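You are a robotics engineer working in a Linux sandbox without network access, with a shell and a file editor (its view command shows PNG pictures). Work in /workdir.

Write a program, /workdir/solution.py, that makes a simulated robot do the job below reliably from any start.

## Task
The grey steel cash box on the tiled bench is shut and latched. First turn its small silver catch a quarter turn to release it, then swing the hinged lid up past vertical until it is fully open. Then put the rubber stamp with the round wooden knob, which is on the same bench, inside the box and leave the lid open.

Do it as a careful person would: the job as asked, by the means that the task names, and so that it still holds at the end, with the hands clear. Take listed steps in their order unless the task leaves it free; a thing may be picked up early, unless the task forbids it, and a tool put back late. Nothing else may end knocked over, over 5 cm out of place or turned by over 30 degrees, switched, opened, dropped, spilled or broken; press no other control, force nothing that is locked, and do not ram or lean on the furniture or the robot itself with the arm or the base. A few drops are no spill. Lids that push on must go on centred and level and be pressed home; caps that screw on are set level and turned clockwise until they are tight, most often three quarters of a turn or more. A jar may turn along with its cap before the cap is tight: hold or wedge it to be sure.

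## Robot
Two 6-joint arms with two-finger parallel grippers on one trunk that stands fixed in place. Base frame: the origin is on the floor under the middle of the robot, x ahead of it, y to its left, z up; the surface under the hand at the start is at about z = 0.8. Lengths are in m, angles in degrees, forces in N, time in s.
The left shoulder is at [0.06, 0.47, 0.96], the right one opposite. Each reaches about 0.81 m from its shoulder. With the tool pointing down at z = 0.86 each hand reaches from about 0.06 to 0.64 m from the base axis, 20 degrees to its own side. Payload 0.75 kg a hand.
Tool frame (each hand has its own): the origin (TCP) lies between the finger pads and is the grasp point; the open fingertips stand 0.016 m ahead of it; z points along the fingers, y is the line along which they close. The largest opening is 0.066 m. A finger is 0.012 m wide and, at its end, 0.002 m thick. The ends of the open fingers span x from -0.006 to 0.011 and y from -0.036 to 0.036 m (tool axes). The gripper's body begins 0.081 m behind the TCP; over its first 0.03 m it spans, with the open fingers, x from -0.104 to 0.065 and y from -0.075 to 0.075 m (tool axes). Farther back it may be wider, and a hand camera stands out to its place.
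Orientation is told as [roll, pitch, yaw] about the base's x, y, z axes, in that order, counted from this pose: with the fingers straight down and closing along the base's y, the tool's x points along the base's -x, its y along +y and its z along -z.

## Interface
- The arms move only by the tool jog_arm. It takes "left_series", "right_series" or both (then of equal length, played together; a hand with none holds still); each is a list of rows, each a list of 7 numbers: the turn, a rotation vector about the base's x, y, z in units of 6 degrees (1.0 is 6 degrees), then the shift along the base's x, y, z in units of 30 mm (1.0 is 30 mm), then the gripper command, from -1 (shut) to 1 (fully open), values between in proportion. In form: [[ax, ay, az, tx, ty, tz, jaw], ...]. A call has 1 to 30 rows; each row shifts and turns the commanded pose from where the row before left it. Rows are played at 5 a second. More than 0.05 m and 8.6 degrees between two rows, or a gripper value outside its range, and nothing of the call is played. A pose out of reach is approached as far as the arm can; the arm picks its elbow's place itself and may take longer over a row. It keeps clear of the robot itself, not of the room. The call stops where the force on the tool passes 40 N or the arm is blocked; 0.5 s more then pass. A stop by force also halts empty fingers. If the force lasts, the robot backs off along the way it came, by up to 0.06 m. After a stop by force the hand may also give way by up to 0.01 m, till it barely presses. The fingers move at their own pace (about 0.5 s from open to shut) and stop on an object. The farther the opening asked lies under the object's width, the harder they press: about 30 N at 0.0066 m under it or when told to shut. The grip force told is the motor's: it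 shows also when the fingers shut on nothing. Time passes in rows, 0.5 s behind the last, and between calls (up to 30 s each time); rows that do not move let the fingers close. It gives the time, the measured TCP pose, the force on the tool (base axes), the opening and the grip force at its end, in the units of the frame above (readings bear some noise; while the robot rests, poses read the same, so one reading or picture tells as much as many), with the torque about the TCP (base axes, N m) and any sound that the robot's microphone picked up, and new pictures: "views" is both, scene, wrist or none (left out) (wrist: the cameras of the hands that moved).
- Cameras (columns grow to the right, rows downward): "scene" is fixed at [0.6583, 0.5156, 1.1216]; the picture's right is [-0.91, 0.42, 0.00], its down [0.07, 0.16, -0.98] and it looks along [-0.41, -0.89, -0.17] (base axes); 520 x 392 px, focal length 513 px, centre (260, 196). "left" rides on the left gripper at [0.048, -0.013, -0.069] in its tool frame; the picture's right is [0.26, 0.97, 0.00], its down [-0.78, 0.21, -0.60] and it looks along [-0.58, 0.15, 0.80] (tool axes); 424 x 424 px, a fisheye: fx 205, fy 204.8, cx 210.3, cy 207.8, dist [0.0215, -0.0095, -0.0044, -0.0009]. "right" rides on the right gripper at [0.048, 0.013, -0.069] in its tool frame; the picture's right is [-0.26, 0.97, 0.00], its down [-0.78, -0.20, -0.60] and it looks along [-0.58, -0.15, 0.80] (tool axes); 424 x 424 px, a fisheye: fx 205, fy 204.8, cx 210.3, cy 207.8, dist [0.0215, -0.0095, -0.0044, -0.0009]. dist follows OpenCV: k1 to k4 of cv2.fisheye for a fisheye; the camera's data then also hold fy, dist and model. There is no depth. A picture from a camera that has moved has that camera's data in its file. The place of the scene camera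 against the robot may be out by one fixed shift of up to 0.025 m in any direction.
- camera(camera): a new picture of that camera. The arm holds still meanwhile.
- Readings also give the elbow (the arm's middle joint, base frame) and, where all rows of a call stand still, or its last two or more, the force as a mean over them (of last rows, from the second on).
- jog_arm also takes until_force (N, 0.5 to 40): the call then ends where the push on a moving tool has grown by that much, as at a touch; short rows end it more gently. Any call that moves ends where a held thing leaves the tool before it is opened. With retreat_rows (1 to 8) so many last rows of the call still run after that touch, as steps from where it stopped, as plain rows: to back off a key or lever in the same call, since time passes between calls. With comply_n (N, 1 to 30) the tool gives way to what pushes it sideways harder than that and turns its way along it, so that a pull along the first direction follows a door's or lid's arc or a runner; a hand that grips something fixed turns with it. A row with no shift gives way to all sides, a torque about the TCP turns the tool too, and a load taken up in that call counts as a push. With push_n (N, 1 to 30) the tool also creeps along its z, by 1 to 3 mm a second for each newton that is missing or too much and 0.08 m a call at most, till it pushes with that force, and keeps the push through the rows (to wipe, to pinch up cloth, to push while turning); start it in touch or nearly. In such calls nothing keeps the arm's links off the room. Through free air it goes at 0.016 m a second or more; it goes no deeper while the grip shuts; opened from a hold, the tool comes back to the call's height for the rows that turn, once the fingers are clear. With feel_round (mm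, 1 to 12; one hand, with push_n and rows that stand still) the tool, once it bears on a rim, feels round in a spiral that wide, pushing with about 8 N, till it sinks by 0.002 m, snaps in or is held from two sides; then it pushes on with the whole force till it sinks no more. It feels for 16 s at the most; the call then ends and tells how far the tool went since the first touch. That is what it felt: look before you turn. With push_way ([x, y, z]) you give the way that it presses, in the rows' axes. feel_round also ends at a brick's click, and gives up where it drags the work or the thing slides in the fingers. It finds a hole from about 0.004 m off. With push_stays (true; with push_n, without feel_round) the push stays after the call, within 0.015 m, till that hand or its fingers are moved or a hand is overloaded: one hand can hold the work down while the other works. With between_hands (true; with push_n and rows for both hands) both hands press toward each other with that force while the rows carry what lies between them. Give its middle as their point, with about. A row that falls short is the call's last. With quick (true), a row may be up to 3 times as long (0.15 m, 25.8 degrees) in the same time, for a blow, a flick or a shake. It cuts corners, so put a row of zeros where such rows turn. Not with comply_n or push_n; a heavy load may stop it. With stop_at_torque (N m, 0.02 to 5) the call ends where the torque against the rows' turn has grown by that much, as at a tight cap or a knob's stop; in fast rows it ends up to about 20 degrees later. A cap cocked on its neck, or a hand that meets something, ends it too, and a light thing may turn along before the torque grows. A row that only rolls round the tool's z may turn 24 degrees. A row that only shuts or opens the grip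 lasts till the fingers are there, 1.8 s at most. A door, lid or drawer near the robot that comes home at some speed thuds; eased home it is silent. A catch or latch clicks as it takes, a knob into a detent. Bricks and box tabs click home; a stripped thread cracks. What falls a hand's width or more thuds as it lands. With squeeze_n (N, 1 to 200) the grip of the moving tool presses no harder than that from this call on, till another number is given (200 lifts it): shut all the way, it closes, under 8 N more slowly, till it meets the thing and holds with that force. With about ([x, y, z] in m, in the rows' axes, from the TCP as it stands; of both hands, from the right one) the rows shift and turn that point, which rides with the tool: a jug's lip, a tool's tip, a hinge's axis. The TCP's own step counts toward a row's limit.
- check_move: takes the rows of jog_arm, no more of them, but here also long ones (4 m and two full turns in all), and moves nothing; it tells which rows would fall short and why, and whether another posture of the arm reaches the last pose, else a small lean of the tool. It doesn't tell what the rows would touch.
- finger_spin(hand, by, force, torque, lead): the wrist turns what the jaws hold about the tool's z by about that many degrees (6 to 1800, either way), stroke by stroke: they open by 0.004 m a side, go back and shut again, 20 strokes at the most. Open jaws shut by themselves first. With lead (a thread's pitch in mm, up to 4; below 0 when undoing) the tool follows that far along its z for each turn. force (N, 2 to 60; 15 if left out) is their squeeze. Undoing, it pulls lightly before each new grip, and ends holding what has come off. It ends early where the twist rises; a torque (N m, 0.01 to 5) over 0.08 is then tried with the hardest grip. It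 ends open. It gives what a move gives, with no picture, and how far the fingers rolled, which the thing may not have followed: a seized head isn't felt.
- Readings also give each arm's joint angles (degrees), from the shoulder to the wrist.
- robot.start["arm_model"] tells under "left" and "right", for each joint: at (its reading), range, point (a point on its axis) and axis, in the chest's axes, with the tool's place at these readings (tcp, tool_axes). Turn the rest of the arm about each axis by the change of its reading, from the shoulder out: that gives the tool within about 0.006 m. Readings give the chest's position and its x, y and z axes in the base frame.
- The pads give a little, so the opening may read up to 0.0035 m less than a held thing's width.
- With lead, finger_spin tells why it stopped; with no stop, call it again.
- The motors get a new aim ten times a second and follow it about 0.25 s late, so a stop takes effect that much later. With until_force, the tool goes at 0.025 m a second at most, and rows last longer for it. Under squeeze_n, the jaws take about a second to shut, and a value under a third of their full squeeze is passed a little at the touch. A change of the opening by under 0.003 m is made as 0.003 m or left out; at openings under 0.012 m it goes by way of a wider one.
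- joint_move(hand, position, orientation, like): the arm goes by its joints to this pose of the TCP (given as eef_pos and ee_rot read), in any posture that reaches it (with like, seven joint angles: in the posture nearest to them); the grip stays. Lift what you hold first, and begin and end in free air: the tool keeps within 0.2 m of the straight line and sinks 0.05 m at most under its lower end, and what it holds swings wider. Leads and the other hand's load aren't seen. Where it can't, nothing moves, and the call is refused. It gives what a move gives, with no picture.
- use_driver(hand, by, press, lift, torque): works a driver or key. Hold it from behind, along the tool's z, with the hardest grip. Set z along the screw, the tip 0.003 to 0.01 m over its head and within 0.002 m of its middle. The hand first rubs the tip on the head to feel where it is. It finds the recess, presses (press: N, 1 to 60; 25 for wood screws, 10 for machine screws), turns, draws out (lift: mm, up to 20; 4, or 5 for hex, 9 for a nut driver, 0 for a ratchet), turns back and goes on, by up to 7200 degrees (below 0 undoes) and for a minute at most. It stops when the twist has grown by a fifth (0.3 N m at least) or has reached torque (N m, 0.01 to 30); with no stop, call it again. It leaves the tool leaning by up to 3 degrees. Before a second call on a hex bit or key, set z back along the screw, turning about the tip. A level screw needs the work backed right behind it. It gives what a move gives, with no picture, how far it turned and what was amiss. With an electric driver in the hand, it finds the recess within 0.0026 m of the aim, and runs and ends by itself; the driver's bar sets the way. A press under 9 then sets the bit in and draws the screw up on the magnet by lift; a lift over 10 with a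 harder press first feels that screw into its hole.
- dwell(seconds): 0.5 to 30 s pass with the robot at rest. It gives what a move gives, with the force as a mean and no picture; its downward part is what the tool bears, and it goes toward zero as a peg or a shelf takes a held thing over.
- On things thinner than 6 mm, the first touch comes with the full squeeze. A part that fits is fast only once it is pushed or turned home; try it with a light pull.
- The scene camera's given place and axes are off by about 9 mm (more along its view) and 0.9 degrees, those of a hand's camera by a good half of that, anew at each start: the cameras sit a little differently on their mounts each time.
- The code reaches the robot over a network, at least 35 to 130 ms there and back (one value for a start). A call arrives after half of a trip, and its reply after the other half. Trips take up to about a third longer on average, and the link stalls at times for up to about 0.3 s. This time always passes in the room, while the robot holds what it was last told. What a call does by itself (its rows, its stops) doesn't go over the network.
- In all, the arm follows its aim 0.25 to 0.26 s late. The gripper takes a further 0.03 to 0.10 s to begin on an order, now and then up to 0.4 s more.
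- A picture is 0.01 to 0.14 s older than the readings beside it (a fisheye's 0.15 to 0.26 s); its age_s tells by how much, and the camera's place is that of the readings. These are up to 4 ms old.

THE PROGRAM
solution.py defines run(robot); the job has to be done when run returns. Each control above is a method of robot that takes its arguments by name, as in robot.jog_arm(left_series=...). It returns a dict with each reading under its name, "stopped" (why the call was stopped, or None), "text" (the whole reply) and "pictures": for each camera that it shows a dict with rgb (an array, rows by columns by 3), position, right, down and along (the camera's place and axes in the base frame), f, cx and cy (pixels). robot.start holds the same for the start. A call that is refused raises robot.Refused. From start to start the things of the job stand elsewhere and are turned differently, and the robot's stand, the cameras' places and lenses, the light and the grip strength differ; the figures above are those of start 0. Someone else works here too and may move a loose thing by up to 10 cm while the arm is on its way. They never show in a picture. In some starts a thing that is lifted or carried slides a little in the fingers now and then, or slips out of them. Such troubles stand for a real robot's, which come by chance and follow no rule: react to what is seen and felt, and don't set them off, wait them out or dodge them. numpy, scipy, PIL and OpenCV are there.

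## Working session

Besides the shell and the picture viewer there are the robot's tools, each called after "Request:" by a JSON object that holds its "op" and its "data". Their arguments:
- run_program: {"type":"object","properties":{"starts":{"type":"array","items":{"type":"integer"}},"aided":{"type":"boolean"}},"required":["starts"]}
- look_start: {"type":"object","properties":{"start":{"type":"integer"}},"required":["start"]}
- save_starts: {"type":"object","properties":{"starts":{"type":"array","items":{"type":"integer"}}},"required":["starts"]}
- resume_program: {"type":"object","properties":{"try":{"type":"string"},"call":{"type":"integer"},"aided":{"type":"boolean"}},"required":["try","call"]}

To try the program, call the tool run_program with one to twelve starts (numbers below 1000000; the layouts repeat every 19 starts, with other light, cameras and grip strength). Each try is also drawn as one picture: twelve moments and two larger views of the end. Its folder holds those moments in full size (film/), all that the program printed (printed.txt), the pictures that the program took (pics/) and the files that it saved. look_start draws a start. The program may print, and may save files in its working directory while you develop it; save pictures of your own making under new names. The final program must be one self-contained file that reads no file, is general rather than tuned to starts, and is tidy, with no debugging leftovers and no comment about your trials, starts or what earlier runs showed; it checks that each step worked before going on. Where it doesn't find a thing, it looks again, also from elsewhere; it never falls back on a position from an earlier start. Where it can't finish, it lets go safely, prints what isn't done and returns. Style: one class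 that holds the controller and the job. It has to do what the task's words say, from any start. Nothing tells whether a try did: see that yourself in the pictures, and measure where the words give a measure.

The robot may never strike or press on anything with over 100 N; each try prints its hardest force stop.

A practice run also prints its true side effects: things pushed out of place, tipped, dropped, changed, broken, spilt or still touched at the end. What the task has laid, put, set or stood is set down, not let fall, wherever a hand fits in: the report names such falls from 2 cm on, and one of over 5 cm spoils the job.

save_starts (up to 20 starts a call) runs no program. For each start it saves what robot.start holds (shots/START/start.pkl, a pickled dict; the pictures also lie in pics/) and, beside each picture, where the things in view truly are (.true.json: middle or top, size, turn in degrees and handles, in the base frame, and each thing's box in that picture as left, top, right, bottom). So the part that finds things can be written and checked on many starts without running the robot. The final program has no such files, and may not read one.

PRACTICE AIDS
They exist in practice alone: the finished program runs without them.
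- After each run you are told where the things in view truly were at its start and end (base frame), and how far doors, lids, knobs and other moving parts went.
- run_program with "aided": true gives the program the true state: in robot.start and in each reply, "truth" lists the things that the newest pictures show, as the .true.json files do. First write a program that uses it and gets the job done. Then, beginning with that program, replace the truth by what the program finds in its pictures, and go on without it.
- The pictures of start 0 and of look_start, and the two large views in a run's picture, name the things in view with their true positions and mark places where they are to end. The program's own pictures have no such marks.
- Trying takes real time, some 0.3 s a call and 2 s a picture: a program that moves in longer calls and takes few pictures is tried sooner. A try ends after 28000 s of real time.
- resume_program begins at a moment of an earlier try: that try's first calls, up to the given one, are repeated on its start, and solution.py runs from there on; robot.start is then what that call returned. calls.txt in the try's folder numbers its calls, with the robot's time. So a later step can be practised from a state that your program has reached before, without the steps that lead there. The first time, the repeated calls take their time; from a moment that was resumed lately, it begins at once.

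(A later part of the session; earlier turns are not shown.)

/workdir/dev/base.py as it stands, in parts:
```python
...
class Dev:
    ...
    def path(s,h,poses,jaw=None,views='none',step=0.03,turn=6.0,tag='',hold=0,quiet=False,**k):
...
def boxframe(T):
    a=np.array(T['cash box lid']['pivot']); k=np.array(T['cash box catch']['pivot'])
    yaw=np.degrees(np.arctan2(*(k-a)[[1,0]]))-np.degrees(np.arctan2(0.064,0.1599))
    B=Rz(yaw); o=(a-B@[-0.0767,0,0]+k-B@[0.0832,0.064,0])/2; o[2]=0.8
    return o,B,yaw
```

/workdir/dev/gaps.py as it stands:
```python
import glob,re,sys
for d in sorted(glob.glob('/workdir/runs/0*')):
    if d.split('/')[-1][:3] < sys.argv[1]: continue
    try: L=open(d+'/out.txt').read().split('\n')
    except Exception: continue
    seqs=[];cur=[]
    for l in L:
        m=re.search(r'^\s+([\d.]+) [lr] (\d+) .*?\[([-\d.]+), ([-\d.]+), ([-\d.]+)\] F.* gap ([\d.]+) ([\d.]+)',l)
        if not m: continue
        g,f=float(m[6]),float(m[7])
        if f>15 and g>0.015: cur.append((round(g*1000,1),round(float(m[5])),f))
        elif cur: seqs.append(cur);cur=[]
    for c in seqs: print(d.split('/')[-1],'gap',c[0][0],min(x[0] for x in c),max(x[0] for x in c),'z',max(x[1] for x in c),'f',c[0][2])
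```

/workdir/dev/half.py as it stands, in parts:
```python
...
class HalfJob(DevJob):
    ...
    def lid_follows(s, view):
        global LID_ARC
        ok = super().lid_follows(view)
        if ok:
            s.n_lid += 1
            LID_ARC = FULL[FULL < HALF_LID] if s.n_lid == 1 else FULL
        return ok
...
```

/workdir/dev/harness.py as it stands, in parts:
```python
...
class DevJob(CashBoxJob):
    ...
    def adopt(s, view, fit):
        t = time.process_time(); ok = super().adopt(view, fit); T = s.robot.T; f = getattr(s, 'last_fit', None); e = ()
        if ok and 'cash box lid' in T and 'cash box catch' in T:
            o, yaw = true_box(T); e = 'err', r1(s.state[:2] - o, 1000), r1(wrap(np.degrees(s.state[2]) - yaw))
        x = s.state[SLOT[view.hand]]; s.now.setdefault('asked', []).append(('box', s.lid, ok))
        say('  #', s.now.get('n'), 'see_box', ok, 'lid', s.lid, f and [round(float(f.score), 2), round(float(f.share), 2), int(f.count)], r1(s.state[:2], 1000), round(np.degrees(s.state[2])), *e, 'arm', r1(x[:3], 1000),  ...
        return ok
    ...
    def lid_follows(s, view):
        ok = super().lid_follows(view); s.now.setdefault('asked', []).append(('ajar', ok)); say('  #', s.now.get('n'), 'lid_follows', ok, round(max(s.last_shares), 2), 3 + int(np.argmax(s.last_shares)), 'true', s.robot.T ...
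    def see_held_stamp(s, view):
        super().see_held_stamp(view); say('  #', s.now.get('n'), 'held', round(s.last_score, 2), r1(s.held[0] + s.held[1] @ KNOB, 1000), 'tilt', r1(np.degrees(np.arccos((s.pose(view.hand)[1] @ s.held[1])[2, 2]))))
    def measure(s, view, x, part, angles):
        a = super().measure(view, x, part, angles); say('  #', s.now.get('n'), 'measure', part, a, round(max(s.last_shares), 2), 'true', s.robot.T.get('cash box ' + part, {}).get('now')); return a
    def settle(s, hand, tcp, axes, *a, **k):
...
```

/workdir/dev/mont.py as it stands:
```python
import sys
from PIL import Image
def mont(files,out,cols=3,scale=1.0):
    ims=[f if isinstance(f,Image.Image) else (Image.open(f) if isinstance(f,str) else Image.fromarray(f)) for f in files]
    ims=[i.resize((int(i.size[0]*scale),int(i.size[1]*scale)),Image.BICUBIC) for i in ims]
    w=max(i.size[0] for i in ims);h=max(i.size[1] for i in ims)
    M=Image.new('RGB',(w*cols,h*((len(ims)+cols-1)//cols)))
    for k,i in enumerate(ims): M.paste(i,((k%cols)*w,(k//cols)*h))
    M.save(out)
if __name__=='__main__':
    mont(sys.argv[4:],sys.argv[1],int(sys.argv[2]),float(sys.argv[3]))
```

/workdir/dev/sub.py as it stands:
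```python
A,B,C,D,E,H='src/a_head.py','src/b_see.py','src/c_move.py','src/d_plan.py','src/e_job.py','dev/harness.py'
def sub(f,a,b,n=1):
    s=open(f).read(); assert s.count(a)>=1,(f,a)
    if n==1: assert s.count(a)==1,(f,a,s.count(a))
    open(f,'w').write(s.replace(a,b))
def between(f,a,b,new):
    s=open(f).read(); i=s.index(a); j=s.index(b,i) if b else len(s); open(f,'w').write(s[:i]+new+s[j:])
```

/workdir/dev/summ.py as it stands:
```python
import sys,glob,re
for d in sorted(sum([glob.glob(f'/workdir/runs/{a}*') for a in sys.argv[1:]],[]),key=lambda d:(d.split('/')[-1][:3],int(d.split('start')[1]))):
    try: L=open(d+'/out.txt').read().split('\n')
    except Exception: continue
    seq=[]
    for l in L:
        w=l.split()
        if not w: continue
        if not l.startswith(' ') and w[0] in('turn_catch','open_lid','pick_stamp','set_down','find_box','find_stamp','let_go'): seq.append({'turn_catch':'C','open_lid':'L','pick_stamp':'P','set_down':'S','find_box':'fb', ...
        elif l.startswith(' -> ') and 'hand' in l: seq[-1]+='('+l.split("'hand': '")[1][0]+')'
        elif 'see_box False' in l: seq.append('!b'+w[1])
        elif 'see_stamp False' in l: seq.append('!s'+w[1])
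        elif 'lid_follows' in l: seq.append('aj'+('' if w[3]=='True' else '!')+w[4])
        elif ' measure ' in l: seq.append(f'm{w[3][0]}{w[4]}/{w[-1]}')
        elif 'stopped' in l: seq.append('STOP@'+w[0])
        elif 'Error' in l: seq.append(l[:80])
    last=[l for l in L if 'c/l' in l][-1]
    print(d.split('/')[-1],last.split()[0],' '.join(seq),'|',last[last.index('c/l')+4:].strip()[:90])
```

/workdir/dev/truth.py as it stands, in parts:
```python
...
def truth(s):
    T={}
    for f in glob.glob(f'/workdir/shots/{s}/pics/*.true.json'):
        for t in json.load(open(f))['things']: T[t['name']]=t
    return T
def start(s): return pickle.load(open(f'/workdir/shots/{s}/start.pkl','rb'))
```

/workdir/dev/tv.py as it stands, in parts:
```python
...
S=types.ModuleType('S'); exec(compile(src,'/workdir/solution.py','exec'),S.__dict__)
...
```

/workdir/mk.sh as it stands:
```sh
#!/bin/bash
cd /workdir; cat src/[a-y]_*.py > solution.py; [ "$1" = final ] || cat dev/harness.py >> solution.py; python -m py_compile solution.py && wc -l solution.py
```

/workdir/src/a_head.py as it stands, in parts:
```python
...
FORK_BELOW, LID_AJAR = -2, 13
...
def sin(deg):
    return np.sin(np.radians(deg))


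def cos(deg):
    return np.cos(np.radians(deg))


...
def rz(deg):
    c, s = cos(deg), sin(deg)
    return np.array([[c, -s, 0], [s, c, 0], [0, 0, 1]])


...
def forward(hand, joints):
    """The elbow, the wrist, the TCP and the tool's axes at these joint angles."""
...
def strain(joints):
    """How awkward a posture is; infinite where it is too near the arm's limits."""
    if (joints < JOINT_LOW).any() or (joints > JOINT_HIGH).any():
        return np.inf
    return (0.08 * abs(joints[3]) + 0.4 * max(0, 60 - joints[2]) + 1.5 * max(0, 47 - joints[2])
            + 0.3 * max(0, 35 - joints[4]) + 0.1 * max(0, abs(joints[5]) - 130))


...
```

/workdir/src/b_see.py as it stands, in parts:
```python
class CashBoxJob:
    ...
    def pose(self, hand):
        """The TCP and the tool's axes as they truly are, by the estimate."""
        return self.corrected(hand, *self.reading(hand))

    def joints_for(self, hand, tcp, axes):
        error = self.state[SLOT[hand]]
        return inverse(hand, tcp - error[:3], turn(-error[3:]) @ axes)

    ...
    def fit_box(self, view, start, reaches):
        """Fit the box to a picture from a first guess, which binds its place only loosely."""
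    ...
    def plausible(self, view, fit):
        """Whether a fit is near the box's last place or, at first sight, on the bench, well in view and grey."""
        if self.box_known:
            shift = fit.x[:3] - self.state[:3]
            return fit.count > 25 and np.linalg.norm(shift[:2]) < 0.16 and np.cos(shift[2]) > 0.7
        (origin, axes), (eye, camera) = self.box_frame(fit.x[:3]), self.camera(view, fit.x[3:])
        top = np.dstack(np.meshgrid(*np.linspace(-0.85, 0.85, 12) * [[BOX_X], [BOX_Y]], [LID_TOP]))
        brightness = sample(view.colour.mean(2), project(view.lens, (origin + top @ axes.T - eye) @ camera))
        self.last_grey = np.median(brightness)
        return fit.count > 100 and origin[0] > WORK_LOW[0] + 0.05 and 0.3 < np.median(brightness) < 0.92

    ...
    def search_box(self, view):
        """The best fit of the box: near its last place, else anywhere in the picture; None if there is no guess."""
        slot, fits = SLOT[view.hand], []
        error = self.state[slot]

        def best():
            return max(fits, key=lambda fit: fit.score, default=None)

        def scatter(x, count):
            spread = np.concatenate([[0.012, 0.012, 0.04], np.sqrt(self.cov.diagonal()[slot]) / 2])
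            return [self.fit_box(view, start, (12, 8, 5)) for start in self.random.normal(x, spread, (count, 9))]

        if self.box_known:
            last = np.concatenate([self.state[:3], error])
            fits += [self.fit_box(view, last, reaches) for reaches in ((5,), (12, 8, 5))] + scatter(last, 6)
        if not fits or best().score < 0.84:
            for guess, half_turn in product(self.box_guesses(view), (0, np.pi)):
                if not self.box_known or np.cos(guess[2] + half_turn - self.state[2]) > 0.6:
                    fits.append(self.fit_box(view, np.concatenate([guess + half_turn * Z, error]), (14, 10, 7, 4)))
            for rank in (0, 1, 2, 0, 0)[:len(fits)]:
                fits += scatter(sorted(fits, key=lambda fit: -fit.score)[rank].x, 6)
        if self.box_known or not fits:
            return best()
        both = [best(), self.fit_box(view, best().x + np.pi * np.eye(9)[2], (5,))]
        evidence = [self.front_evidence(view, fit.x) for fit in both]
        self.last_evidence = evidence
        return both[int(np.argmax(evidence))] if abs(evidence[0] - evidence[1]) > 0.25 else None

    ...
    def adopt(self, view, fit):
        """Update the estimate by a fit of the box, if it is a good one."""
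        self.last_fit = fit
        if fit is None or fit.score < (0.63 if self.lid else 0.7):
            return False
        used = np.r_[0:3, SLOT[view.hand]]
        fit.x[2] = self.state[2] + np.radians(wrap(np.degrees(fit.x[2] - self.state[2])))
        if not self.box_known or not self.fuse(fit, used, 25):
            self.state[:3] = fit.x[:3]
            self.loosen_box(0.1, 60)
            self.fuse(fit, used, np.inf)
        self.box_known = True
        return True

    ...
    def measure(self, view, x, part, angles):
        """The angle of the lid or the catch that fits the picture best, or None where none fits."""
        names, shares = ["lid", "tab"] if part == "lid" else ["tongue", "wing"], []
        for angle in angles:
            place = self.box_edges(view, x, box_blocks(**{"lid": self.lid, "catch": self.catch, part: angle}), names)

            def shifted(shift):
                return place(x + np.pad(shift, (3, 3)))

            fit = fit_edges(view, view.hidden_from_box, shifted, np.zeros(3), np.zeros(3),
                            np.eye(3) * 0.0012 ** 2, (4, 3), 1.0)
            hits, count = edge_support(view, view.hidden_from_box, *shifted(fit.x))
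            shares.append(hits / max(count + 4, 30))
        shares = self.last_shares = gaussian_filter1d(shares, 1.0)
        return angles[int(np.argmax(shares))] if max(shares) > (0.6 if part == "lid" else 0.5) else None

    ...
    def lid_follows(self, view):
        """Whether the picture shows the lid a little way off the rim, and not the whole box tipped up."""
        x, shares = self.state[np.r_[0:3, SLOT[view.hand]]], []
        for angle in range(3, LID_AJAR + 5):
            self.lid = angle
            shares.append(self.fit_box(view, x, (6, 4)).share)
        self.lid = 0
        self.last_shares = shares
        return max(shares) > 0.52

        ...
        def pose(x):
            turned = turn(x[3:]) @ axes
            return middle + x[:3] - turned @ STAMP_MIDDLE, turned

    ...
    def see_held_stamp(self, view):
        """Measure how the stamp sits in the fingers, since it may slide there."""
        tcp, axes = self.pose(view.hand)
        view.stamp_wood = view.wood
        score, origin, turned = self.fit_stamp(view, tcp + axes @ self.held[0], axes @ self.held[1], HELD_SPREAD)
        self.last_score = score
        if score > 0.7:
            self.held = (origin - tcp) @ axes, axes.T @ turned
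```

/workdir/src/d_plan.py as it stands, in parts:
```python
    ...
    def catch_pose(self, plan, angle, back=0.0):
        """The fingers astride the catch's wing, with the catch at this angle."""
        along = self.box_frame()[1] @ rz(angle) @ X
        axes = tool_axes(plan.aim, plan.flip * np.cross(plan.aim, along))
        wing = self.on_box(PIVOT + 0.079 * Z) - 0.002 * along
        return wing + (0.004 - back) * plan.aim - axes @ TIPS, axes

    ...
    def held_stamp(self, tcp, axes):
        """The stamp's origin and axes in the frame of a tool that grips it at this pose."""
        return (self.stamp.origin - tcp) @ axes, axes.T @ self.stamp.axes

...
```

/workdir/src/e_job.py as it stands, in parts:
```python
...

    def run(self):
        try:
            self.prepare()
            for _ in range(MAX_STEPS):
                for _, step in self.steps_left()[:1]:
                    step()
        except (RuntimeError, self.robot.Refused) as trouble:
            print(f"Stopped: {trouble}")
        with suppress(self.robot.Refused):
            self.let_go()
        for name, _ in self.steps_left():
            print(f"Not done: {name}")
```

```bash
cd /workdir && python - <<'EOF'
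import sys; sys.path.insert(0,'dev')
from sub import *
sub(B,'''        self.last_grey = np.median(brightness)
''','')
sub(B,'''        self.last_evidence = evidence
''','')
sub(B,'''        self.last_fit = fit
        if fit is None or fit.score < (0.63 if self.lid else 0.7):''','''        if fit is None or fit.score < (0.65 if self.box_known else 0.7):''')
sub(B,"shares = self.last_shares = gaussian_filter1d","shares = gaussian_filter1d")
sub(B,'''        for angle in range(3, LID_AJAR + 5):
            self.lid = angle
            shares.append(self.fit_box(view, x, (6, 4)).share)
        self.lid = 0
        self.last_shares = shares
        return max(shares) > 0.52''','''        for angle in range(4, LID_AJAR + 5):
            self.lid = angle
            shares += [self.fit_box(view, x, reaches).share for reaches in ((6, 4), (12, 8, 5))]
        self.lid = 0
        return max(shares) > 0.56''')
sub(B,'''        self.last_score = score
''','')
sub(H,"ok = super().adopt(view, fit); T = s.robot.T; f = getattr(s, 'last_fit', None); e = ()","ok = super().adopt(view, fit); T = s.robot.T; f = fit; e = ()")
sub(H,"ok = super().lid_follows(view);","s.shares = []; ok = super().lid_follows(view);")
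sub(H,"round(max(s.last_shares), 2), 3 + int(np.argmax(s.last_shares)), 'true'","round(max(s.shares), 2), 4 + int(np.argmax(s.shares)) // 2, 'true'")
sub(H,"    def see_held_stamp(s, view):","""    def fit_box(s, *a):
        f = super().fit_box(*a); getattr(s, 'shares', []).append(f.share); return f
    def fit_stamp(s, *a):
        r = super().fit_stamp(*a); s.last_score = r[0]; return r
    def see_held_stamp(s, view):""")
sub(H,"part, a, round(max(s.last_shares), 2), 'true'","part, a, 'true'")
EOF
cat dev/t9.py; cat dev/truth.py | head -20
```

```text
from tv import *
import multiprocessing as mp
from itertools import product
def setq(J,h,q):
    p,R=S.forward(h,q)[2:]; J.now=dict(J.now); J.now[h+'_eef_pos']=p; J.now[h+'_ee_rot']=S.Rotation.from_matrix(R@np.diag([-1,1,-1.])).as_euler('xyz',degrees=True)
r0=start(0)
def one(a):
    x,y,yaw,what=a; J=job(r0); J.state[:3]=x,y,np.radians(yaw); J.box_known=True
    for h in S.SIDE: setq(J,h,S.PARKED[h])
    if what=='C': p=J.plan_catch(); return '.' if p is None else p.hand[0] if -p.aim[2]>S.cos(30) else p.hand[0].upper()
    J.catch=90
    if what=='L': p=J.plan_lid(); return '.' if p is None else p.hand[0] if abs(p.first[1])<45 and p.last[0]>20 else p.hand[0].upper()
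if __name__=='__main__':
    xs=np.arange(float(sys.argv[2]),.61,.04); ys=np.arange(.2,-.17,-.04); yaws=range(85,276,27)
    for what in sys.argv[1]:
        R=np.array(mp.Pool(2).map(one,[(x,y,yaw,what) for x,yaw,y in product(xs,yaws,ys)])).reshape(len(xs),len(yaws),len(ys))
        print(what,'    '+' '.join(f'{w:<10}' for w in yaws),' (y from +.20 to -.16)')
        for x,row in zip(xs,R): print(f'{x:.2f} ',' '.join(''.join(c) for c in row))
import json,glob,pickle,numpy as np
def truth(s):
    T={}
    for f in glob.glob(f'/workdir/shots/{s}/pics/*.true.json'):
        for t in json.load(open(f))['things']: T[t['name']]=t
    return T
def start(s): return pickle.load(open(f'/workdir/shots/{s}/start.pkl','rb'))
```

```bash
cd /workdir && cat > dev/mc.py <<'EOF'
from tv import *
import multiprocessing as mp, io, contextlib
from types import SimpleNamespace as NS
class Fake(S.CashBoxJob):
    def setq(J,h,q):
        p,R=S.forward(h,q)[2:]; J.now=dict(J.now); J.now[h+'_eef_pos']=p; J.now[h+'_ee_rot']=S.Rotation.from_matrix(R@np.diag([-1,1,-1.])).as_euler('xyz',degrees=True)
    def jog(J,h,rows,**k):
        g=J.gap[h]
        if g==0: g=0.028 if J.phase=='P' else 0.003
        J.now=dict(J.now); J.now[h+'_finger_gap']=g; return True
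    def follow(J,h,ps,**k):
        ps=list(ps)
        if any(S.strain(np.clip(q,S.JOINT_LOW-8,S.JOINT_HIGH+8)*0+np.clip(q,S.JOINT_LOW,S.JOINT_HIGH))==np.inf or (q<S.JOINT_LOW-8).any() or (q>S.JOINT_HIGH+8).any() for q in ps): J.ev.append('lim'+J.phase)
        if len(ps): J.setq(h,ps[-1])
        return True
    def travel(J,h,g):
        ok=super().travel(h,g)
        if not ok: J.ev.append('noway'+J.phase)
        return ok
    def look(J,h,c=False): return NS(hand=h)
    def read_picture(J,h,calibrate=False): return NS(hand=h)
    def see_box(J,v): J.state[:3]=J.box; J.box_known=True; return True
    def see_catch(J,v): J.catch=90; return True
    def see_lid(J,v): return True
    def lid_follows(J,v): return True
    def see_held_stamp(J,v): pass
    def see_stamp(J,v): J.stamp=NS(**vars(J.st)); return True
    def twist_wing(J,p): J.setq(p.hand,J.joints_for(p.hand,*J.catch_pose(p,98)))
    def turn_catch(J): J.phase='C'; J.ev.append('C'); super().turn_catch()
    def open_lid(J): J.phase='L'; J.ev.append('L'); super().open_lid()
    def move_stamp(J): J.phase='P'; J.ev.append('P'); super().move_stamp()
    def set_gap(J,h,g):
        if J.phase=='P' and J.gap[h]==0 and g>0:
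            p,R=J.pose(h); J.st=NS(origin=p+R@J.h0[0],axes=R@J.h0[1],rest=0)
            if J.st.axes[2,2]<.95 or abs(J.st.origin[2]-.8)>.01: J.ev.append('badset')
        r=super().set_gap(h,g)
        if J.phase=='P' and g==0: J.h0=J.held_stamp(*J.pose(h))
        return r
TR={s:truth(s) for s in range(19)}; ST={s:{k:v for k,v in start(s).items() if k!='pictures'} for s in range(19)}
def one(i):
    s=i%19; g=np.random.default_rng(i); T=TR[s]; o,B,yaw=boxframe(T); st=T['rubber stamp']; c=np.array(st['centre'])
    while True:
        a=g.uniform(0,6.283); d=g.uniform(.04,.1)*np.array([np.cos(a),np.sin(a)])*(i>=19); y=yaw+g.uniform(-10,10)*(i>=19); p=o[:2]+d
        loc=(c[:2]-p)@S.rz(y)[:2,:2]; cor=p+(np.array([[1,1],[1,-1],[-1,1],[-1,-1]])*[.0745,.1])@S.rz(y)[:2,:2].T
        if i<19 or (abs(loc)-[.0745,.1]).max()>.045 and cor[:,0].min()>.21 and cor[:,0].max()<.68: break
    J=Fake(NS(start=ST[s],Refused=KeyError)); J.ev=[]; J.phase='0'; J.box=np.r_[p,np.radians(y)]; J.st=NS(origin=np.r_[c[:2],.8],axes=S.rz(st['yaw']),rest=0)
    out=io.StringIO()
    with contextlib.redirect_stdout(out): J.run()
    return i,s,p.round(3).tolist(),round(y),c[:2].tolist(),' '.join(J.ev),out.getvalue().split('\n')[0]
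if __name__=='__main__':
    R=mp.Pool(2).map(one,range(int(sys.argv[1]),int(sys.argv[2])),1)
    from collections import Counter
    print(Counter((r[5][:40],r[6]) for r in R))
    for r in R:
        if r[6] or r[5] not in('C L P','C L P P'): print(*r)
EOF
time python dev/mc.py 0 133
```

```text
multiprocessing.pool.RemoteTraceback: 
"""
Traceback (most recent call last):
  File "/workdir/dev/mc.py", line 48, in one
    with contextlib.redirect_stdout(out): J.run()
                                          ~~~~~^^
  File "/workdir/solution.py", line 1360, in run
    for hand in SIDE:
        ^^^^^^^^^^^^^
  File "/workdir/solution.py", line 1338, in prepare
    """Calibrate the hand cameras, then find the stamp and the box."""
        ^^^^^^^^^^^^^^^^^^^^^^^^^^^^^^^
TypeError: Fake.look() got an unexpected keyword argument 'calibrate'
"""

The above exception was the direct cause of the following exception:

Traceback (most recent call last):
  File "/workdir/dev/mc.py", line 51, in <module>
    R=mp.Pool(2).map(one,range(int(sys.argv[1]),int(sys.argv[2])),1)
TypeError: Fake.look() got an unexpected keyword argument 'calibrate'

real	0m0.629s
user	0m0.640s
sys	0m0.149s
```

```bash
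cd /workdir && sed -i 's/def look(J,h,c=False)/def look(J,h,calibrate=False)/' dev/mc.py && time python dev/mc.py 0 133 2>&1 | tail -40
```

```text
Counter({('C L P', ''): 103, ('C L P P', ''): 30})
real	3m28.561s
user	6m46.560s
sys	0m0.153s
```

```bash
cd /workdir && ./mk.sh final && awk 'length>120{print FILENAME": "FNR": "length}' src/*.py; python - <<'EOF'
import ast,re,collections
s=open('/workdir/solution.py').read(); t=ast.parse(s)
names=collections.Counter(re.findall(r'[A-Za-z_]\w*',s))
for n in ast.walk(t):
    if isinstance(n,(ast.FunctionDef,)) and names[n.name]<2: print('unused def',n.name)
    if isinstance(n,ast.Name) and isinstance(n.ctx,ast.Store) and names[n.id]<2: print('unused name',n.id)
    if isinstance(n,ast.alias) and names[(n.asname or n.name).split('.')[0]]<2: print('unused import',n.name)
    if isinstance(n,ast.Attribute) and isinstance(n.ctx,ast.Store) and names[n.attr]<2: print('unused attr',n.attr)
    if isinstance(n,ast.FunctionDef):
        src=ast.unparse(n); c=collections.Counter(re.findall(r'[A-Za-z_]\w*',src))
        for a in n.args.args:
            if c[a.arg]<2 and a.arg!='self': print('unused arg',n.name,a.arg)
        for m in ast.walk(n):
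            if isinstance(m,ast.Name) and isinstance(m.ctx,ast.Store) and c[m.id]<2 and m.id!='_': print('unused local',n.name,m.id)
        if not ast.get_docstring(n) and len(n.body)>3: print('no doc',n.name)
EOF
python -m pyflakes solution.py 2>&1 | head; grep -n "open(\|truth\|print(" solution.py
```

```text
1373 solution.py
unused def __init__
no doc __init__
no doc cost_of
python3.13: No module named pyflakes
1365:            print(f"Stopped: {trouble}")
1369:            print(f"Not done: {name}")
```

```bash
cd /workdir && python - <<'EOF'
import sys; sys.path.insert(0,'dev')
from sub import *
sub(E,'''    def run(self):
        try:''','''    def run(self):
        """Do the first step that is left, again and again; whatever stops the job, end with the hands clear."""
        try:''')
sub(E,"except (RuntimeError, self.robot.Refused) as trouble:","except Exception as trouble:")
EOF
./mk.sh; sed -i 's/^    last=\[l for l in L.*/    last=[l for l in L if "c\/l" in l][-1]/' dev/summ.py
```

```text
1444 solution.py
```

Request:
{"op": "run_program", "data": {"starts": [100,101,102,103,104,105,106,107,108,109,110,111]}}

```text
start 100: the program ran to its end; ended at 256 s after 127 calls; force stops 0; side effects: none; picture: runs/024_start100/film.png
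truly, at the start (base frame, m): cash box catch middle [0.528, 0.037, 0.873], turned to -0.0 degrees (shut 0.0, open 90.0); cash box lid middle [0.47, 0.115, 0.865], turned to -0.0 degrees (shut 0.0, open 100.0); rubber stamp middle [0.414, -0.281, 0.839], turned -58.0 degrees; cash box middle [0.47, 0.111, 0.834], turned -94.0 degrees; ink pad middle [0.41, 0.3, 0.808], turned -90.0 degrees
truly, at the end (base frame, m): cash box catch middle [0.521, 0.029, 0.873], turned to 87.5 degrees (shut 0.0, open 90.0); cash box lid middle [0.473, 0.207, 0.94], turned to 100.0 degrees (shut 0.0, open 100.0); rubber stamp middle [0.463, 0.11, 0.841], turned -60.0 degrees; cash box middle [0.469, 0.109, 0.834], turned -93.0 degrees; ink pad middle [0.41, 0.3, 0.808], turned -90.0 degrees
truly, parts that move: cash box catch turns from 0 (shut) to 90 (open) degrees: -0 at the start, -0 to 90 on the way, 87.5 at the end; cash box lid turns from 0 (shut) to 100 (open) degrees: -0 at the start, -0 to 100 on the way, 100 at the end; zero screw turns from -150 (shut) to 150 (open) degrees: 0 at the start, 0 to 0 on the way, 0 at the end; dial scale cradle slides from -2 (shut) to 16 (open) mm: -0 at the start, -0 to -0 on the way, -0 at the end; scale needle turns from -60 (shut) to 410 (open) degrees: -0 at the start, -0 to -0 on the way, -0 at the end

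start 101: the program ran to its end; ended at 244 s after 121 calls; force stops 0; side effects: none; picture: runs/024_start101/film.png
truly, at the start (base frame, m): cash box catch middle [0.436, 0.057, 0.873], turned to -0.0 degrees (shut 0.0, open 90.0); cash box lid middle [0.517, 0.111, 0.865], turned to -0.0 degrees (shut 0.0, open 100.0); rubber stamp middle [0.463, -0.145, 0.839], turned -103.0 degrees; cash box middle [0.514, 0.112, 0.834], turned 172.0 degrees; ink pad middle [0.41, 0.35, 0.808], turned -90.0 degrees
truly, at the end (base frame, m): cash box catch middle [0.432, 0.062, 0.873], turned to 90.0 degrees (shut 0.0, open 90.0); cash box lid middle [0.612, 0.102, 0.94], turned to 100.0 degrees (shut 0.0, open 100.0); rubber stamp middle [0.5, 0.136, 0.841], turned -28.0 degrees; cash box middle [0.515, 0.111, 0.834], turned 175.0 degrees; ink pad middle [0.41, 0.35, 0.808], turned -90.0 degrees
truly, parts that move: cash box catch turns from 0 (shut) to 90 (open) degrees: -0 at the start, -0 to 90 on the way, 90 at the end; cash box lid turns from 0 (shut) to 100 (open) degrees: -0 at the start, -0 to 100 on the way, 100 at the end; scale needle turns from -60 (shut) to 410 (open) degrees: -0 at the start, -0 to -0 on the way, -0 at the end; dial scale cradle slides from -2 (shut) to 16 (open) mm: -0 at the start, -0 to -0 on the way, -0 at the end; zero screw turns from -150 (shut) to 150 (open) degrees: 0 at the start, 0 to 0 on the way, 0 at the end

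start 102: the program ran to its end; ended at 221 s after 112 calls; force stops 0; side effects: none; picture: runs/024_start102/film.png
truly, at the start (base frame, m): cash box catch middle [0.401, -0.17, 0.873], turned to -0.0 degrees (shut 0.0, open 90.0); cash box lid middle [0.369, -0.078, 0.865], turned to -0.0 degrees (shut 0.0, open 100.0); rubber stamp middle [0.426, -0.316, 0.839], turned 135.0 degrees; cash box middle [0.368, -0.081, 0.834], turned -112.0 degrees; ink pad middle [0.41, 0.25, 0.808], turned -90.0 degrees
truly, at the end (base frame, m): cash box catch middle [0.398, -0.173, 0.873], turned to 90.0 degrees (shut 0.0, open 90.0); cash box lid middle [0.399, 0.012, 0.94], turned to 100.0 degrees (shut 0.0, open 100.0); rubber stamp middle [0.366, -0.076, 0.841], turned -18.0 degrees; cash box middle [0.369, -0.081, 0.834], turned -108.0 degrees; ink pad middle [0.41, 0.25, 0.808], turned -90.0 degrees
truly, parts that move: cash box catch turns from 0 (shut) to 90 (open) degrees: -0 at the start, -0 to 90 on the way, 90 at the end; cash box lid turns from 0 (shut) to 100 (open) degrees: -0 at the start, -0 to 100 on the way, 100 at the end

start 103: the program ran to its end; ended at 188 s after 98 calls; force stops 0; side effects: none; picture: runs/024_start103/film.png
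truly, at the start (base frame, m): cash box catch middle [0.384, -0.069, 0.873], turned to -0.0 degrees (shut 0.0, open 90.0); cash box lid middle [0.34, 0.018, 0.865], turned to -0.0 degrees (shut 0.0, open 100.0); rubber stamp middle [0.445, -0.375, 0.839], turned 70.0 degrees; cash box middle [0.339, 0.015, 0.834], turned -104.0 degrees; ink pad middle [0.41, 0.25, 0.808], turned -90.0 degrees
truly, at the end (base frame, m): cash box catch middle [0.378, -0.071, 0.873], turned to 90.0 degrees (shut 0.0, open 90.0); cash box lid middle [0.358, 0.112, 0.94], turned to 100.0 degrees (shut 0.0, open 100.0); rubber stamp middle [0.335, -0.001, 0.841], turned 55.0 degrees; cash box middle [0.339, 0.016, 0.834], turned -102.0 degrees; ink pad middle [0.41, 0.25, 0.808], turned -90.0 degrees
truly, parts that move: cash box catch turns from 0 (shut) to 90 (open) degrees: -0 at the start, -0 to 90 on the way, 90 at the end; cash box lid turns from 0 (shut) to 100 (open) degrees: -0 at the start, -0 to 100 on the way, 100 at the end

start 104: the program ran to its end; ended at 243 s after 121 calls; force stops 1, the hardest at 40 N; side effects: none; picture: runs/024_start104/film.png
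truly, at the start (base frame, m): cash box catch middle [0.45, -0.001, 0.873], turned to -0.0 degrees (shut 0.0, open 90.0); cash box lid middle [0.526, 0.06, 0.865], turned to -0.0 degrees (shut 0.0, open 100.0); rubber stamp middle [0.384, -0.242, 0.839], turned -81.0 degrees; cash box middle [0.523, 0.06, 0.834], turned 177.0 degrees; ink pad middle [0.46, 0.25, 0.808], turned -90.0 degrees
truly, at the end (base frame, m): cash box catch middle [0.448, 0.014, 0.873], turned to 90.0 degrees (shut 0.0, open 90.0); cash box lid middle [0.625, 0.065, 0.94], turned to 100.0 degrees (shut 0.0, open 100.0); rubber stamp middle [0.507, 0.092, 0.841], turned 157.0 degrees; cash box middle [0.527, 0.068, 0.834], turned 178.0 degrees; ink pad middle [0.46, 0.25, 0.808], turned -90.0 degrees
truly, parts that move: cash box catch turns from 0 (shut) to 90 (open) degrees: -0 at the start, -0 to 90 on the way, 90 at the end; cash box lid turns from 0 (shut) to 100 (open) degrees: -0 at the start, -0 to 100 on the way, 100 at the end; scale needle turns from -60 (shut) to 410 (open) degrees: -0 at the start, -0 to -0 on the way, -0 at the end; dial scale cradle slides from -2 (shut) to 16 (open) mm: -0 at the start, -0 to -0 on the way, -0 at the end; zero screw turns from -150 (shut) to 150 (open) degrees: 0 at the start, 0 to 0 on the way, 0 at the end

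start 105: the program ran to its end; ended at 191 s after 95 calls; force stops 0; side effects: none; picture: runs/024_start105/film.png
truly, at the start (base frame, m): cash box catch middle [0.383, 0.099, 0.873], turned to -0.0 degrees (shut 0.0, open 90.0); cash box lid middle [0.459, 0.037, 0.865], turned to -0.0 degrees (shut 0.0, open 100.0); rubber stamp middle [0.344, -0.166, 0.839], turned 144.0 degrees; cash box middle [0.458, 0.04, 0.834], turned 100.0 degrees; ink pad middle [0.41, 0.35, 0.808], turned -90.0 degrees
truly, at the end (base frame, m): cash box catch middle [0.389, 0.105, 0.873], turned to 90.0 degrees (shut 0.0, open 90.0); cash box lid middle [0.479, -0.056, 0.94], turned to 100.0 degrees (shut 0.0, open 100.0); rubber stamp middle [0.413, 0.043, 0.841], turned 38.0 degrees; cash box middle [0.459, 0.04, 0.834], turned 101.0 degrees; ink pad middle [0.41, 0.35, 0.808], turned -90.0 degrees
truly, parts that move: cash box catch turns from 0 (shut) to 90 (open) degrees: -0 at the start, -0 to 90 on the way, 90 at the end; cash box lid turns from 0 (shut) to 100 (open) degrees: -0 at the start, -0 to 100 on the way, 100 at the end; scale needle turns from -60 (shut) to 410 (open) degrees: -0 at the start, -0 to -0 on the way, -0 at the end

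start 106: the program ran to its end; ended at 209 s after 104 calls; force stops 0; side effects: none; picture: runs/024_start106/film.png
truly, at the start (base frame, m): cash box catch middle [0.483, -0.052, 0.873], turned to -0.0 degrees (shut 0.0, open 90.0); cash box lid middle [0.499, 0.044, 0.865], turned to -0.0 degrees (shut 0.0, open 100.0); rubber stamp middle [0.475, -0.382, 0.839], turned -152.0 degrees; cash box middle [0.496, 0.042, 0.834], turned -141.0 degrees; ink pad middle [0.46, 0.25, 0.808], turned -90.0 degrees
truly, at the end (base frame, m): cash box catch middle [0.471, -0.059, 0.873], turned to 90.0 degrees (shut 0.0, open 90.0); cash box lid middle [0.566, 0.099, 0.94], turned to 100.0 degrees (shut 0.0, open 100.0); rubber stamp middle [0.468, 0.041, 0.841], turned 180.0 degrees; cash box middle [0.493, 0.035, 0.834], turned -139.0 degrees; ink pad middle [0.46, 0.25, 0.808], turned -90.0 degrees
truly, parts that move: cash box catch turns from 0 (shut) to 90 (open) degrees: -0 at the start, -0 to 90 on the way, 90 at the end; cash box lid turns from 0 (shut) to 100 (open) degrees: -0 at the start, -0 to 100 on the way, 100 at the end; scale needle turns from -60 (shut) to 410 (open) degrees: -0 at the start, -0 to -0 on the way, -0 at the end; dial scale cradle slides from -2 (shut) to 16 (open) mm: -0 at the start, -0 to -0 on the way, -0 at the end; zero screw turns from -150 (shut) to 150 (open) degrees: 0 at the start, 0 to 0 on the way, 0 at the end

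start 107: the program ran to its end; ended at 224 s after 113 calls; force stops 0; side effects: none; picture: runs/024_start107/film.png
truly, at the start (base frame, m): cash box catch middle [0.317, -0.08, 0.873], turned to -0.0 degrees (shut 0.0, open 90.0); cash box lid middle [0.397, -0.025, 0.865], turned to -0.0 degrees (shut 0.0, open 100.0); rubber stamp middle [0.408, -0.318, 0.839], turned 140.0 degrees; cash box middle [0.394, -0.024, 0.834], turned 173.0 degrees; ink pad middle [0.46, 0.3, 0.808], turned -90.0 degrees
truly, at the end (base frame, m): cash box catch middle [0.269, -0.144, 0.873], turned to 90.0 degrees (shut 0.0, open 90.0); cash box lid middle [0.45, -0.11, 0.94], turned to 100.0 degrees (shut 0.0, open 100.0); rubber stamp middle [0.357, -0.097, 0.841], turned -58.0 degrees; cash box middle [0.353, -0.098, 0.834], turned 173.0 degrees; ink pad middle [0.46, 0.3, 0.808], turned -90.0 degrees
truly, parts that move: cash box catch turns from 0 (shut) to 90 (open) degrees: -0 at the start, -0 to 90 on the way, 90 at the end; cash box lid turns from 0 (shut) to 100 (open) degrees: -0 at the start, -0 to 100 on the way, 100 at the end; top right drawer unit drawer slides from 0 (shut) to 393 (open) mm: 0 at the start, 0 to 0 on the way, 0 at the end

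start 108: the program ran to its end; ended at 188 s after 97 calls; force stops 0; side effects: none; picture: runs/024_start108/film.png
truly, at the start (base frame, m): cash box catch middle [0.449, -0.075, 0.873], turned to -0.0 degrees (shut 0.0, open 90.0); cash box lid middle [0.415, 0.016, 0.865], turned to -0.0 degrees (shut 0.0, open 100.0); rubber stamp middle [0.589, -0.242, 0.839], turned -1.0 degrees; cash box middle [0.414, 0.013, 0.834], turned -110.0 degrees; ink pad middle [0.46, 0.3, 0.808], turned -90.0 degrees
truly, at the end (base frame, m): cash box catch middle [0.444, -0.07, 0.873], turned to 90.0 degrees (shut 0.0, open 90.0); cash box lid middle [0.44, 0.114, 0.94], turned to 100.0 degrees (shut 0.0, open 100.0); rubber stamp middle [0.414, 0.021, 0.841], turned 43.0 degrees; cash box middle [0.412, 0.021, 0.834], turned -107.0 degrees; ink pad middle [0.46, 0.3, 0.808], turned -90.0 degrees
truly, parts that move: cash box catch turns from 0 (shut) to 90 (open) degrees: -0 at the start, -0 to 90 on the way, 90 at the end; cash box lid turns from 0 (shut) to 100 (open) degrees: -0 at the start, -0 to 100 on the way, 100 at the end

start 109: the program ran to its end; ended at 183 s after 86 calls; force stops 0; side effects: none; picture: runs/024_start109/film.png
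truly, at the start (base frame, m): cash box catch middle [0.387, 0.138, 0.873], turned to -0.0 degrees (shut 0.0, open 90.0); cash box lid middle [0.456, 0.069, 0.865], turned to -0.0 degrees (shut 0.0, open 100.0); rubber stamp middle [0.364, -0.126, 0.839], turned 25.0 degrees; cash box middle [0.456, 0.072, 0.834], turned 94.0 degrees; ink pad middle [0.41, 0.3, 0.808], turned -90.0 degrees
truly, at the end (base frame, m): cash box catch middle [0.396, 0.142, 0.873], turned to 90.0 degrees (shut 0.0, open 90.0); cash box lid middle [0.466, -0.028, 0.94], turned to 100.0 degrees (shut 0.0, open 100.0); rubber stamp middle [0.412, 0.083, 0.841], turned 55.0 degrees; cash box middle [0.458, 0.069, 0.834], turned 94.0 degrees; ink pad middle [0.41, 0.3, 0.808], turned -90.0 degrees
truly, parts that move: cash box catch turns from 0 (shut) to 90 (open) degrees: -0 at the start, -0 to 90 on the way, 90 at the end; cash box lid turns from 0 (shut) to 100 (open) degrees: -0 at the start, -0 to 100 on the way, 100 at the end; scale needle turns from -60 (shut) to 410 (open) degrees: -0 at the start, -0 to -0 on the way, -0 at the end

start 110: the program ran to its end; ended at 377 s after 172 calls; force stops 2, the hardest at 40 N; side effects: none; picture: runs/024_start110/film.png
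truly, at the start (base frame, m): cash box catch middle [0.27, -0.032, 0.873], turned to -0.0 degrees (shut 0.0, open 90.0); cash box lid middle [0.359, -0.073, 0.865], turned to -0.0 degrees (shut 0.0, open 100.0); rubber stamp middle [0.33, -0.235, 0.839], turned 5.0 degrees; cash box middle [0.357, -0.069, 0.834], turned 115.0 degrees; ink pad middle [0.41, 0.25, 0.808], turned -90.0 degrees
truly, at the end (base frame, m): cash box catch middle [0.296, -0.054, 0.873], turned to 90.0 degrees (shut 0.0, open 90.0); cash box lid middle [0.414, -0.196, 0.94], turned to 100.0 degrees (shut 0.0, open 100.0); rubber stamp middle [0.468, -0.398, 0.816], turned 68.0 degrees; cash box middle [0.377, -0.105, 0.834], turned 112.0 degrees; ink pad middle [0.41, 0.25, 0.808], turned -90.0 degrees
truly, parts that move: cash box catch turns from 0 (shut) to 90 (open) degrees: -0 at the start, -0 to 90 on the way, 90 at the end; cash box lid turns from 0 (shut) to 100 (open) degrees: -0 at the start, -0 to 100 on the way, 100 at the end

start 111: the program ran to its end; ended at 199 s after 99 calls; force stops 0; side effects: none; picture: runs/024_start111/film.png
truly, at the start (base frame, m): cash box catch middle [0.405, 0.002, 0.873], turned to -0.0 degrees (shut 0.0, open 90.0); cash box lid middle [0.42, 0.098, 0.865], turned to -0.0 degrees (shut 0.0, open 100.0); rubber stamp middle [0.48, -0.122, 0.839], turned 50.0 degrees; cash box middle [0.417, 0.096, 0.834], turned -140.0 degrees; ink pad middle [0.46, 0.3, 0.808], turned -90.0 degrees
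truly, at the end (base frame, m): cash box catch middle [0.4, 0.004, 0.873], turned to 90.0 degrees (shut 0.0, open 90.0); cash box lid middle [0.482, 0.169, 0.94], turned to 100.0 degrees (shut 0.0, open 100.0); rubber stamp middle [0.382, 0.099, 0.841], turned 6.0 degrees; cash box middle [0.413, 0.099, 0.834], turned -134.0 degrees; ink pad middle [0.46, 0.3, 0.808], turned -90.0 degrees
truly, parts that move: cash box catch turns from 0 (shut) to 90 (open) degrees: -0 at the start, -0 to 90 on the way, 90 at the end; cash box lid turns from 0 (shut) to 100 (open) degrees: -0 at the start, -0 to 100 on the way, 100 at the end
```

```bash
cd /workdir && python dev/summ.py 024 | cut -d'|' -f1; python dev/gaps.py 024
```

```text
024_start100 255.9 fs fb C(l) mc87/None L(l) aj0.84 ml102/None(r) P S fs(l) P S ml102/None LETGO 
024_start101 243.6 fs fb C(l) mc90/None L(l) aj0.76 ml100/None(r) P S fs(l) P S ml100/None LETGO 
024_start102 221.3 fs fb C(r) mc81/None C(r) mc90/None L(r) aj0.82 ml100/None(r) P S ml100/None LETGO 
024_start103 188.2 fs fb C(r) mc90/None L(r) aj0.75 ml100/None(r) P S ml100/None LETGO 
024_start104 242.9 fs fb C(r) STOP@57.4 mc90/None L(l) aj0.74 ml102/None(r) P S fs(l) P S ml100/None LETGO 
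024_start105 191.3 fs fb C(l) mc90/None L(l) aj0.78 ml98/None(r) P S ml100/None LETGO 
024_start106 208.6 fs fb C(r) mc90/None L(l) aj0.77 ml100/None(r) P S ml98/None LETGO 
024_start107 223.7 fs fb C(r) !b8 fb C(r) mc90/None L(r) aj0.76 ml100/None(r) P S ml100/None LETGO 
024_start108 187.5 fs fb C(r) mc90/None L(r) aj0.77 ml100/None(r) P S ml100/None LETGO 
024_start109 183.1 fs fb C(l) mc90/None L(l) aj0.77 ml100/None(r) P S ml100/None LETGO 
024_start110 376.9 fs fb C(r) mc90/None L(l) aj0.8 ml88/None L(r) ml102/None(r) P S STOP@244.4 STOP@246.6 mlNone/None L(l) aj0.78 ml90/None L(r) ml102/None LETGO 
024_start111 199.4 fs fb C(r) mc90/None L(l) aj0.85 ml102/None(r) P S ml102/None LETGO 
024_start100 gap 26.8 26.8 27.1 z 911 f 32.9
024_start100 gap 28.1 28.1 28.1 z 962 f 32.8
024_start101 gap 28.0 28.0 28.0 z 913 f 24.0
024_start101 gap 27.4 27.4 27.4 z 955 f 24.3
024_start102 gap 28.1 28.1 28.6 z 972 f 33.0
024_start103 gap 27.1 27.1 27.1 z 957 f 32.4
024_start104 gap 27.0 27.0 27.0 z 912 f 33.2
024_start104 gap 27.6 27.6 27.6 z 958 f 33.2
024_start105 gap 28.4 28.3 28.4 z 1094 f 23.7
024_start106 gap 28.0 28.0 28.0 z 965 f 31.0
024_start107 gap 28.0 28.0 28.0 z 965 f 33.0
024_start108 gap 27.5 27.5 27.5 z 957 f 33.3
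024_start109 gap 27.1 27.1 27.1 z 1146 f 30.9
024_start110 gap 29.0 20.2 29.0 z 1078 f 33.3
024_start111 gap 26.5 26.5 26.5 z 956 f 33.5
```

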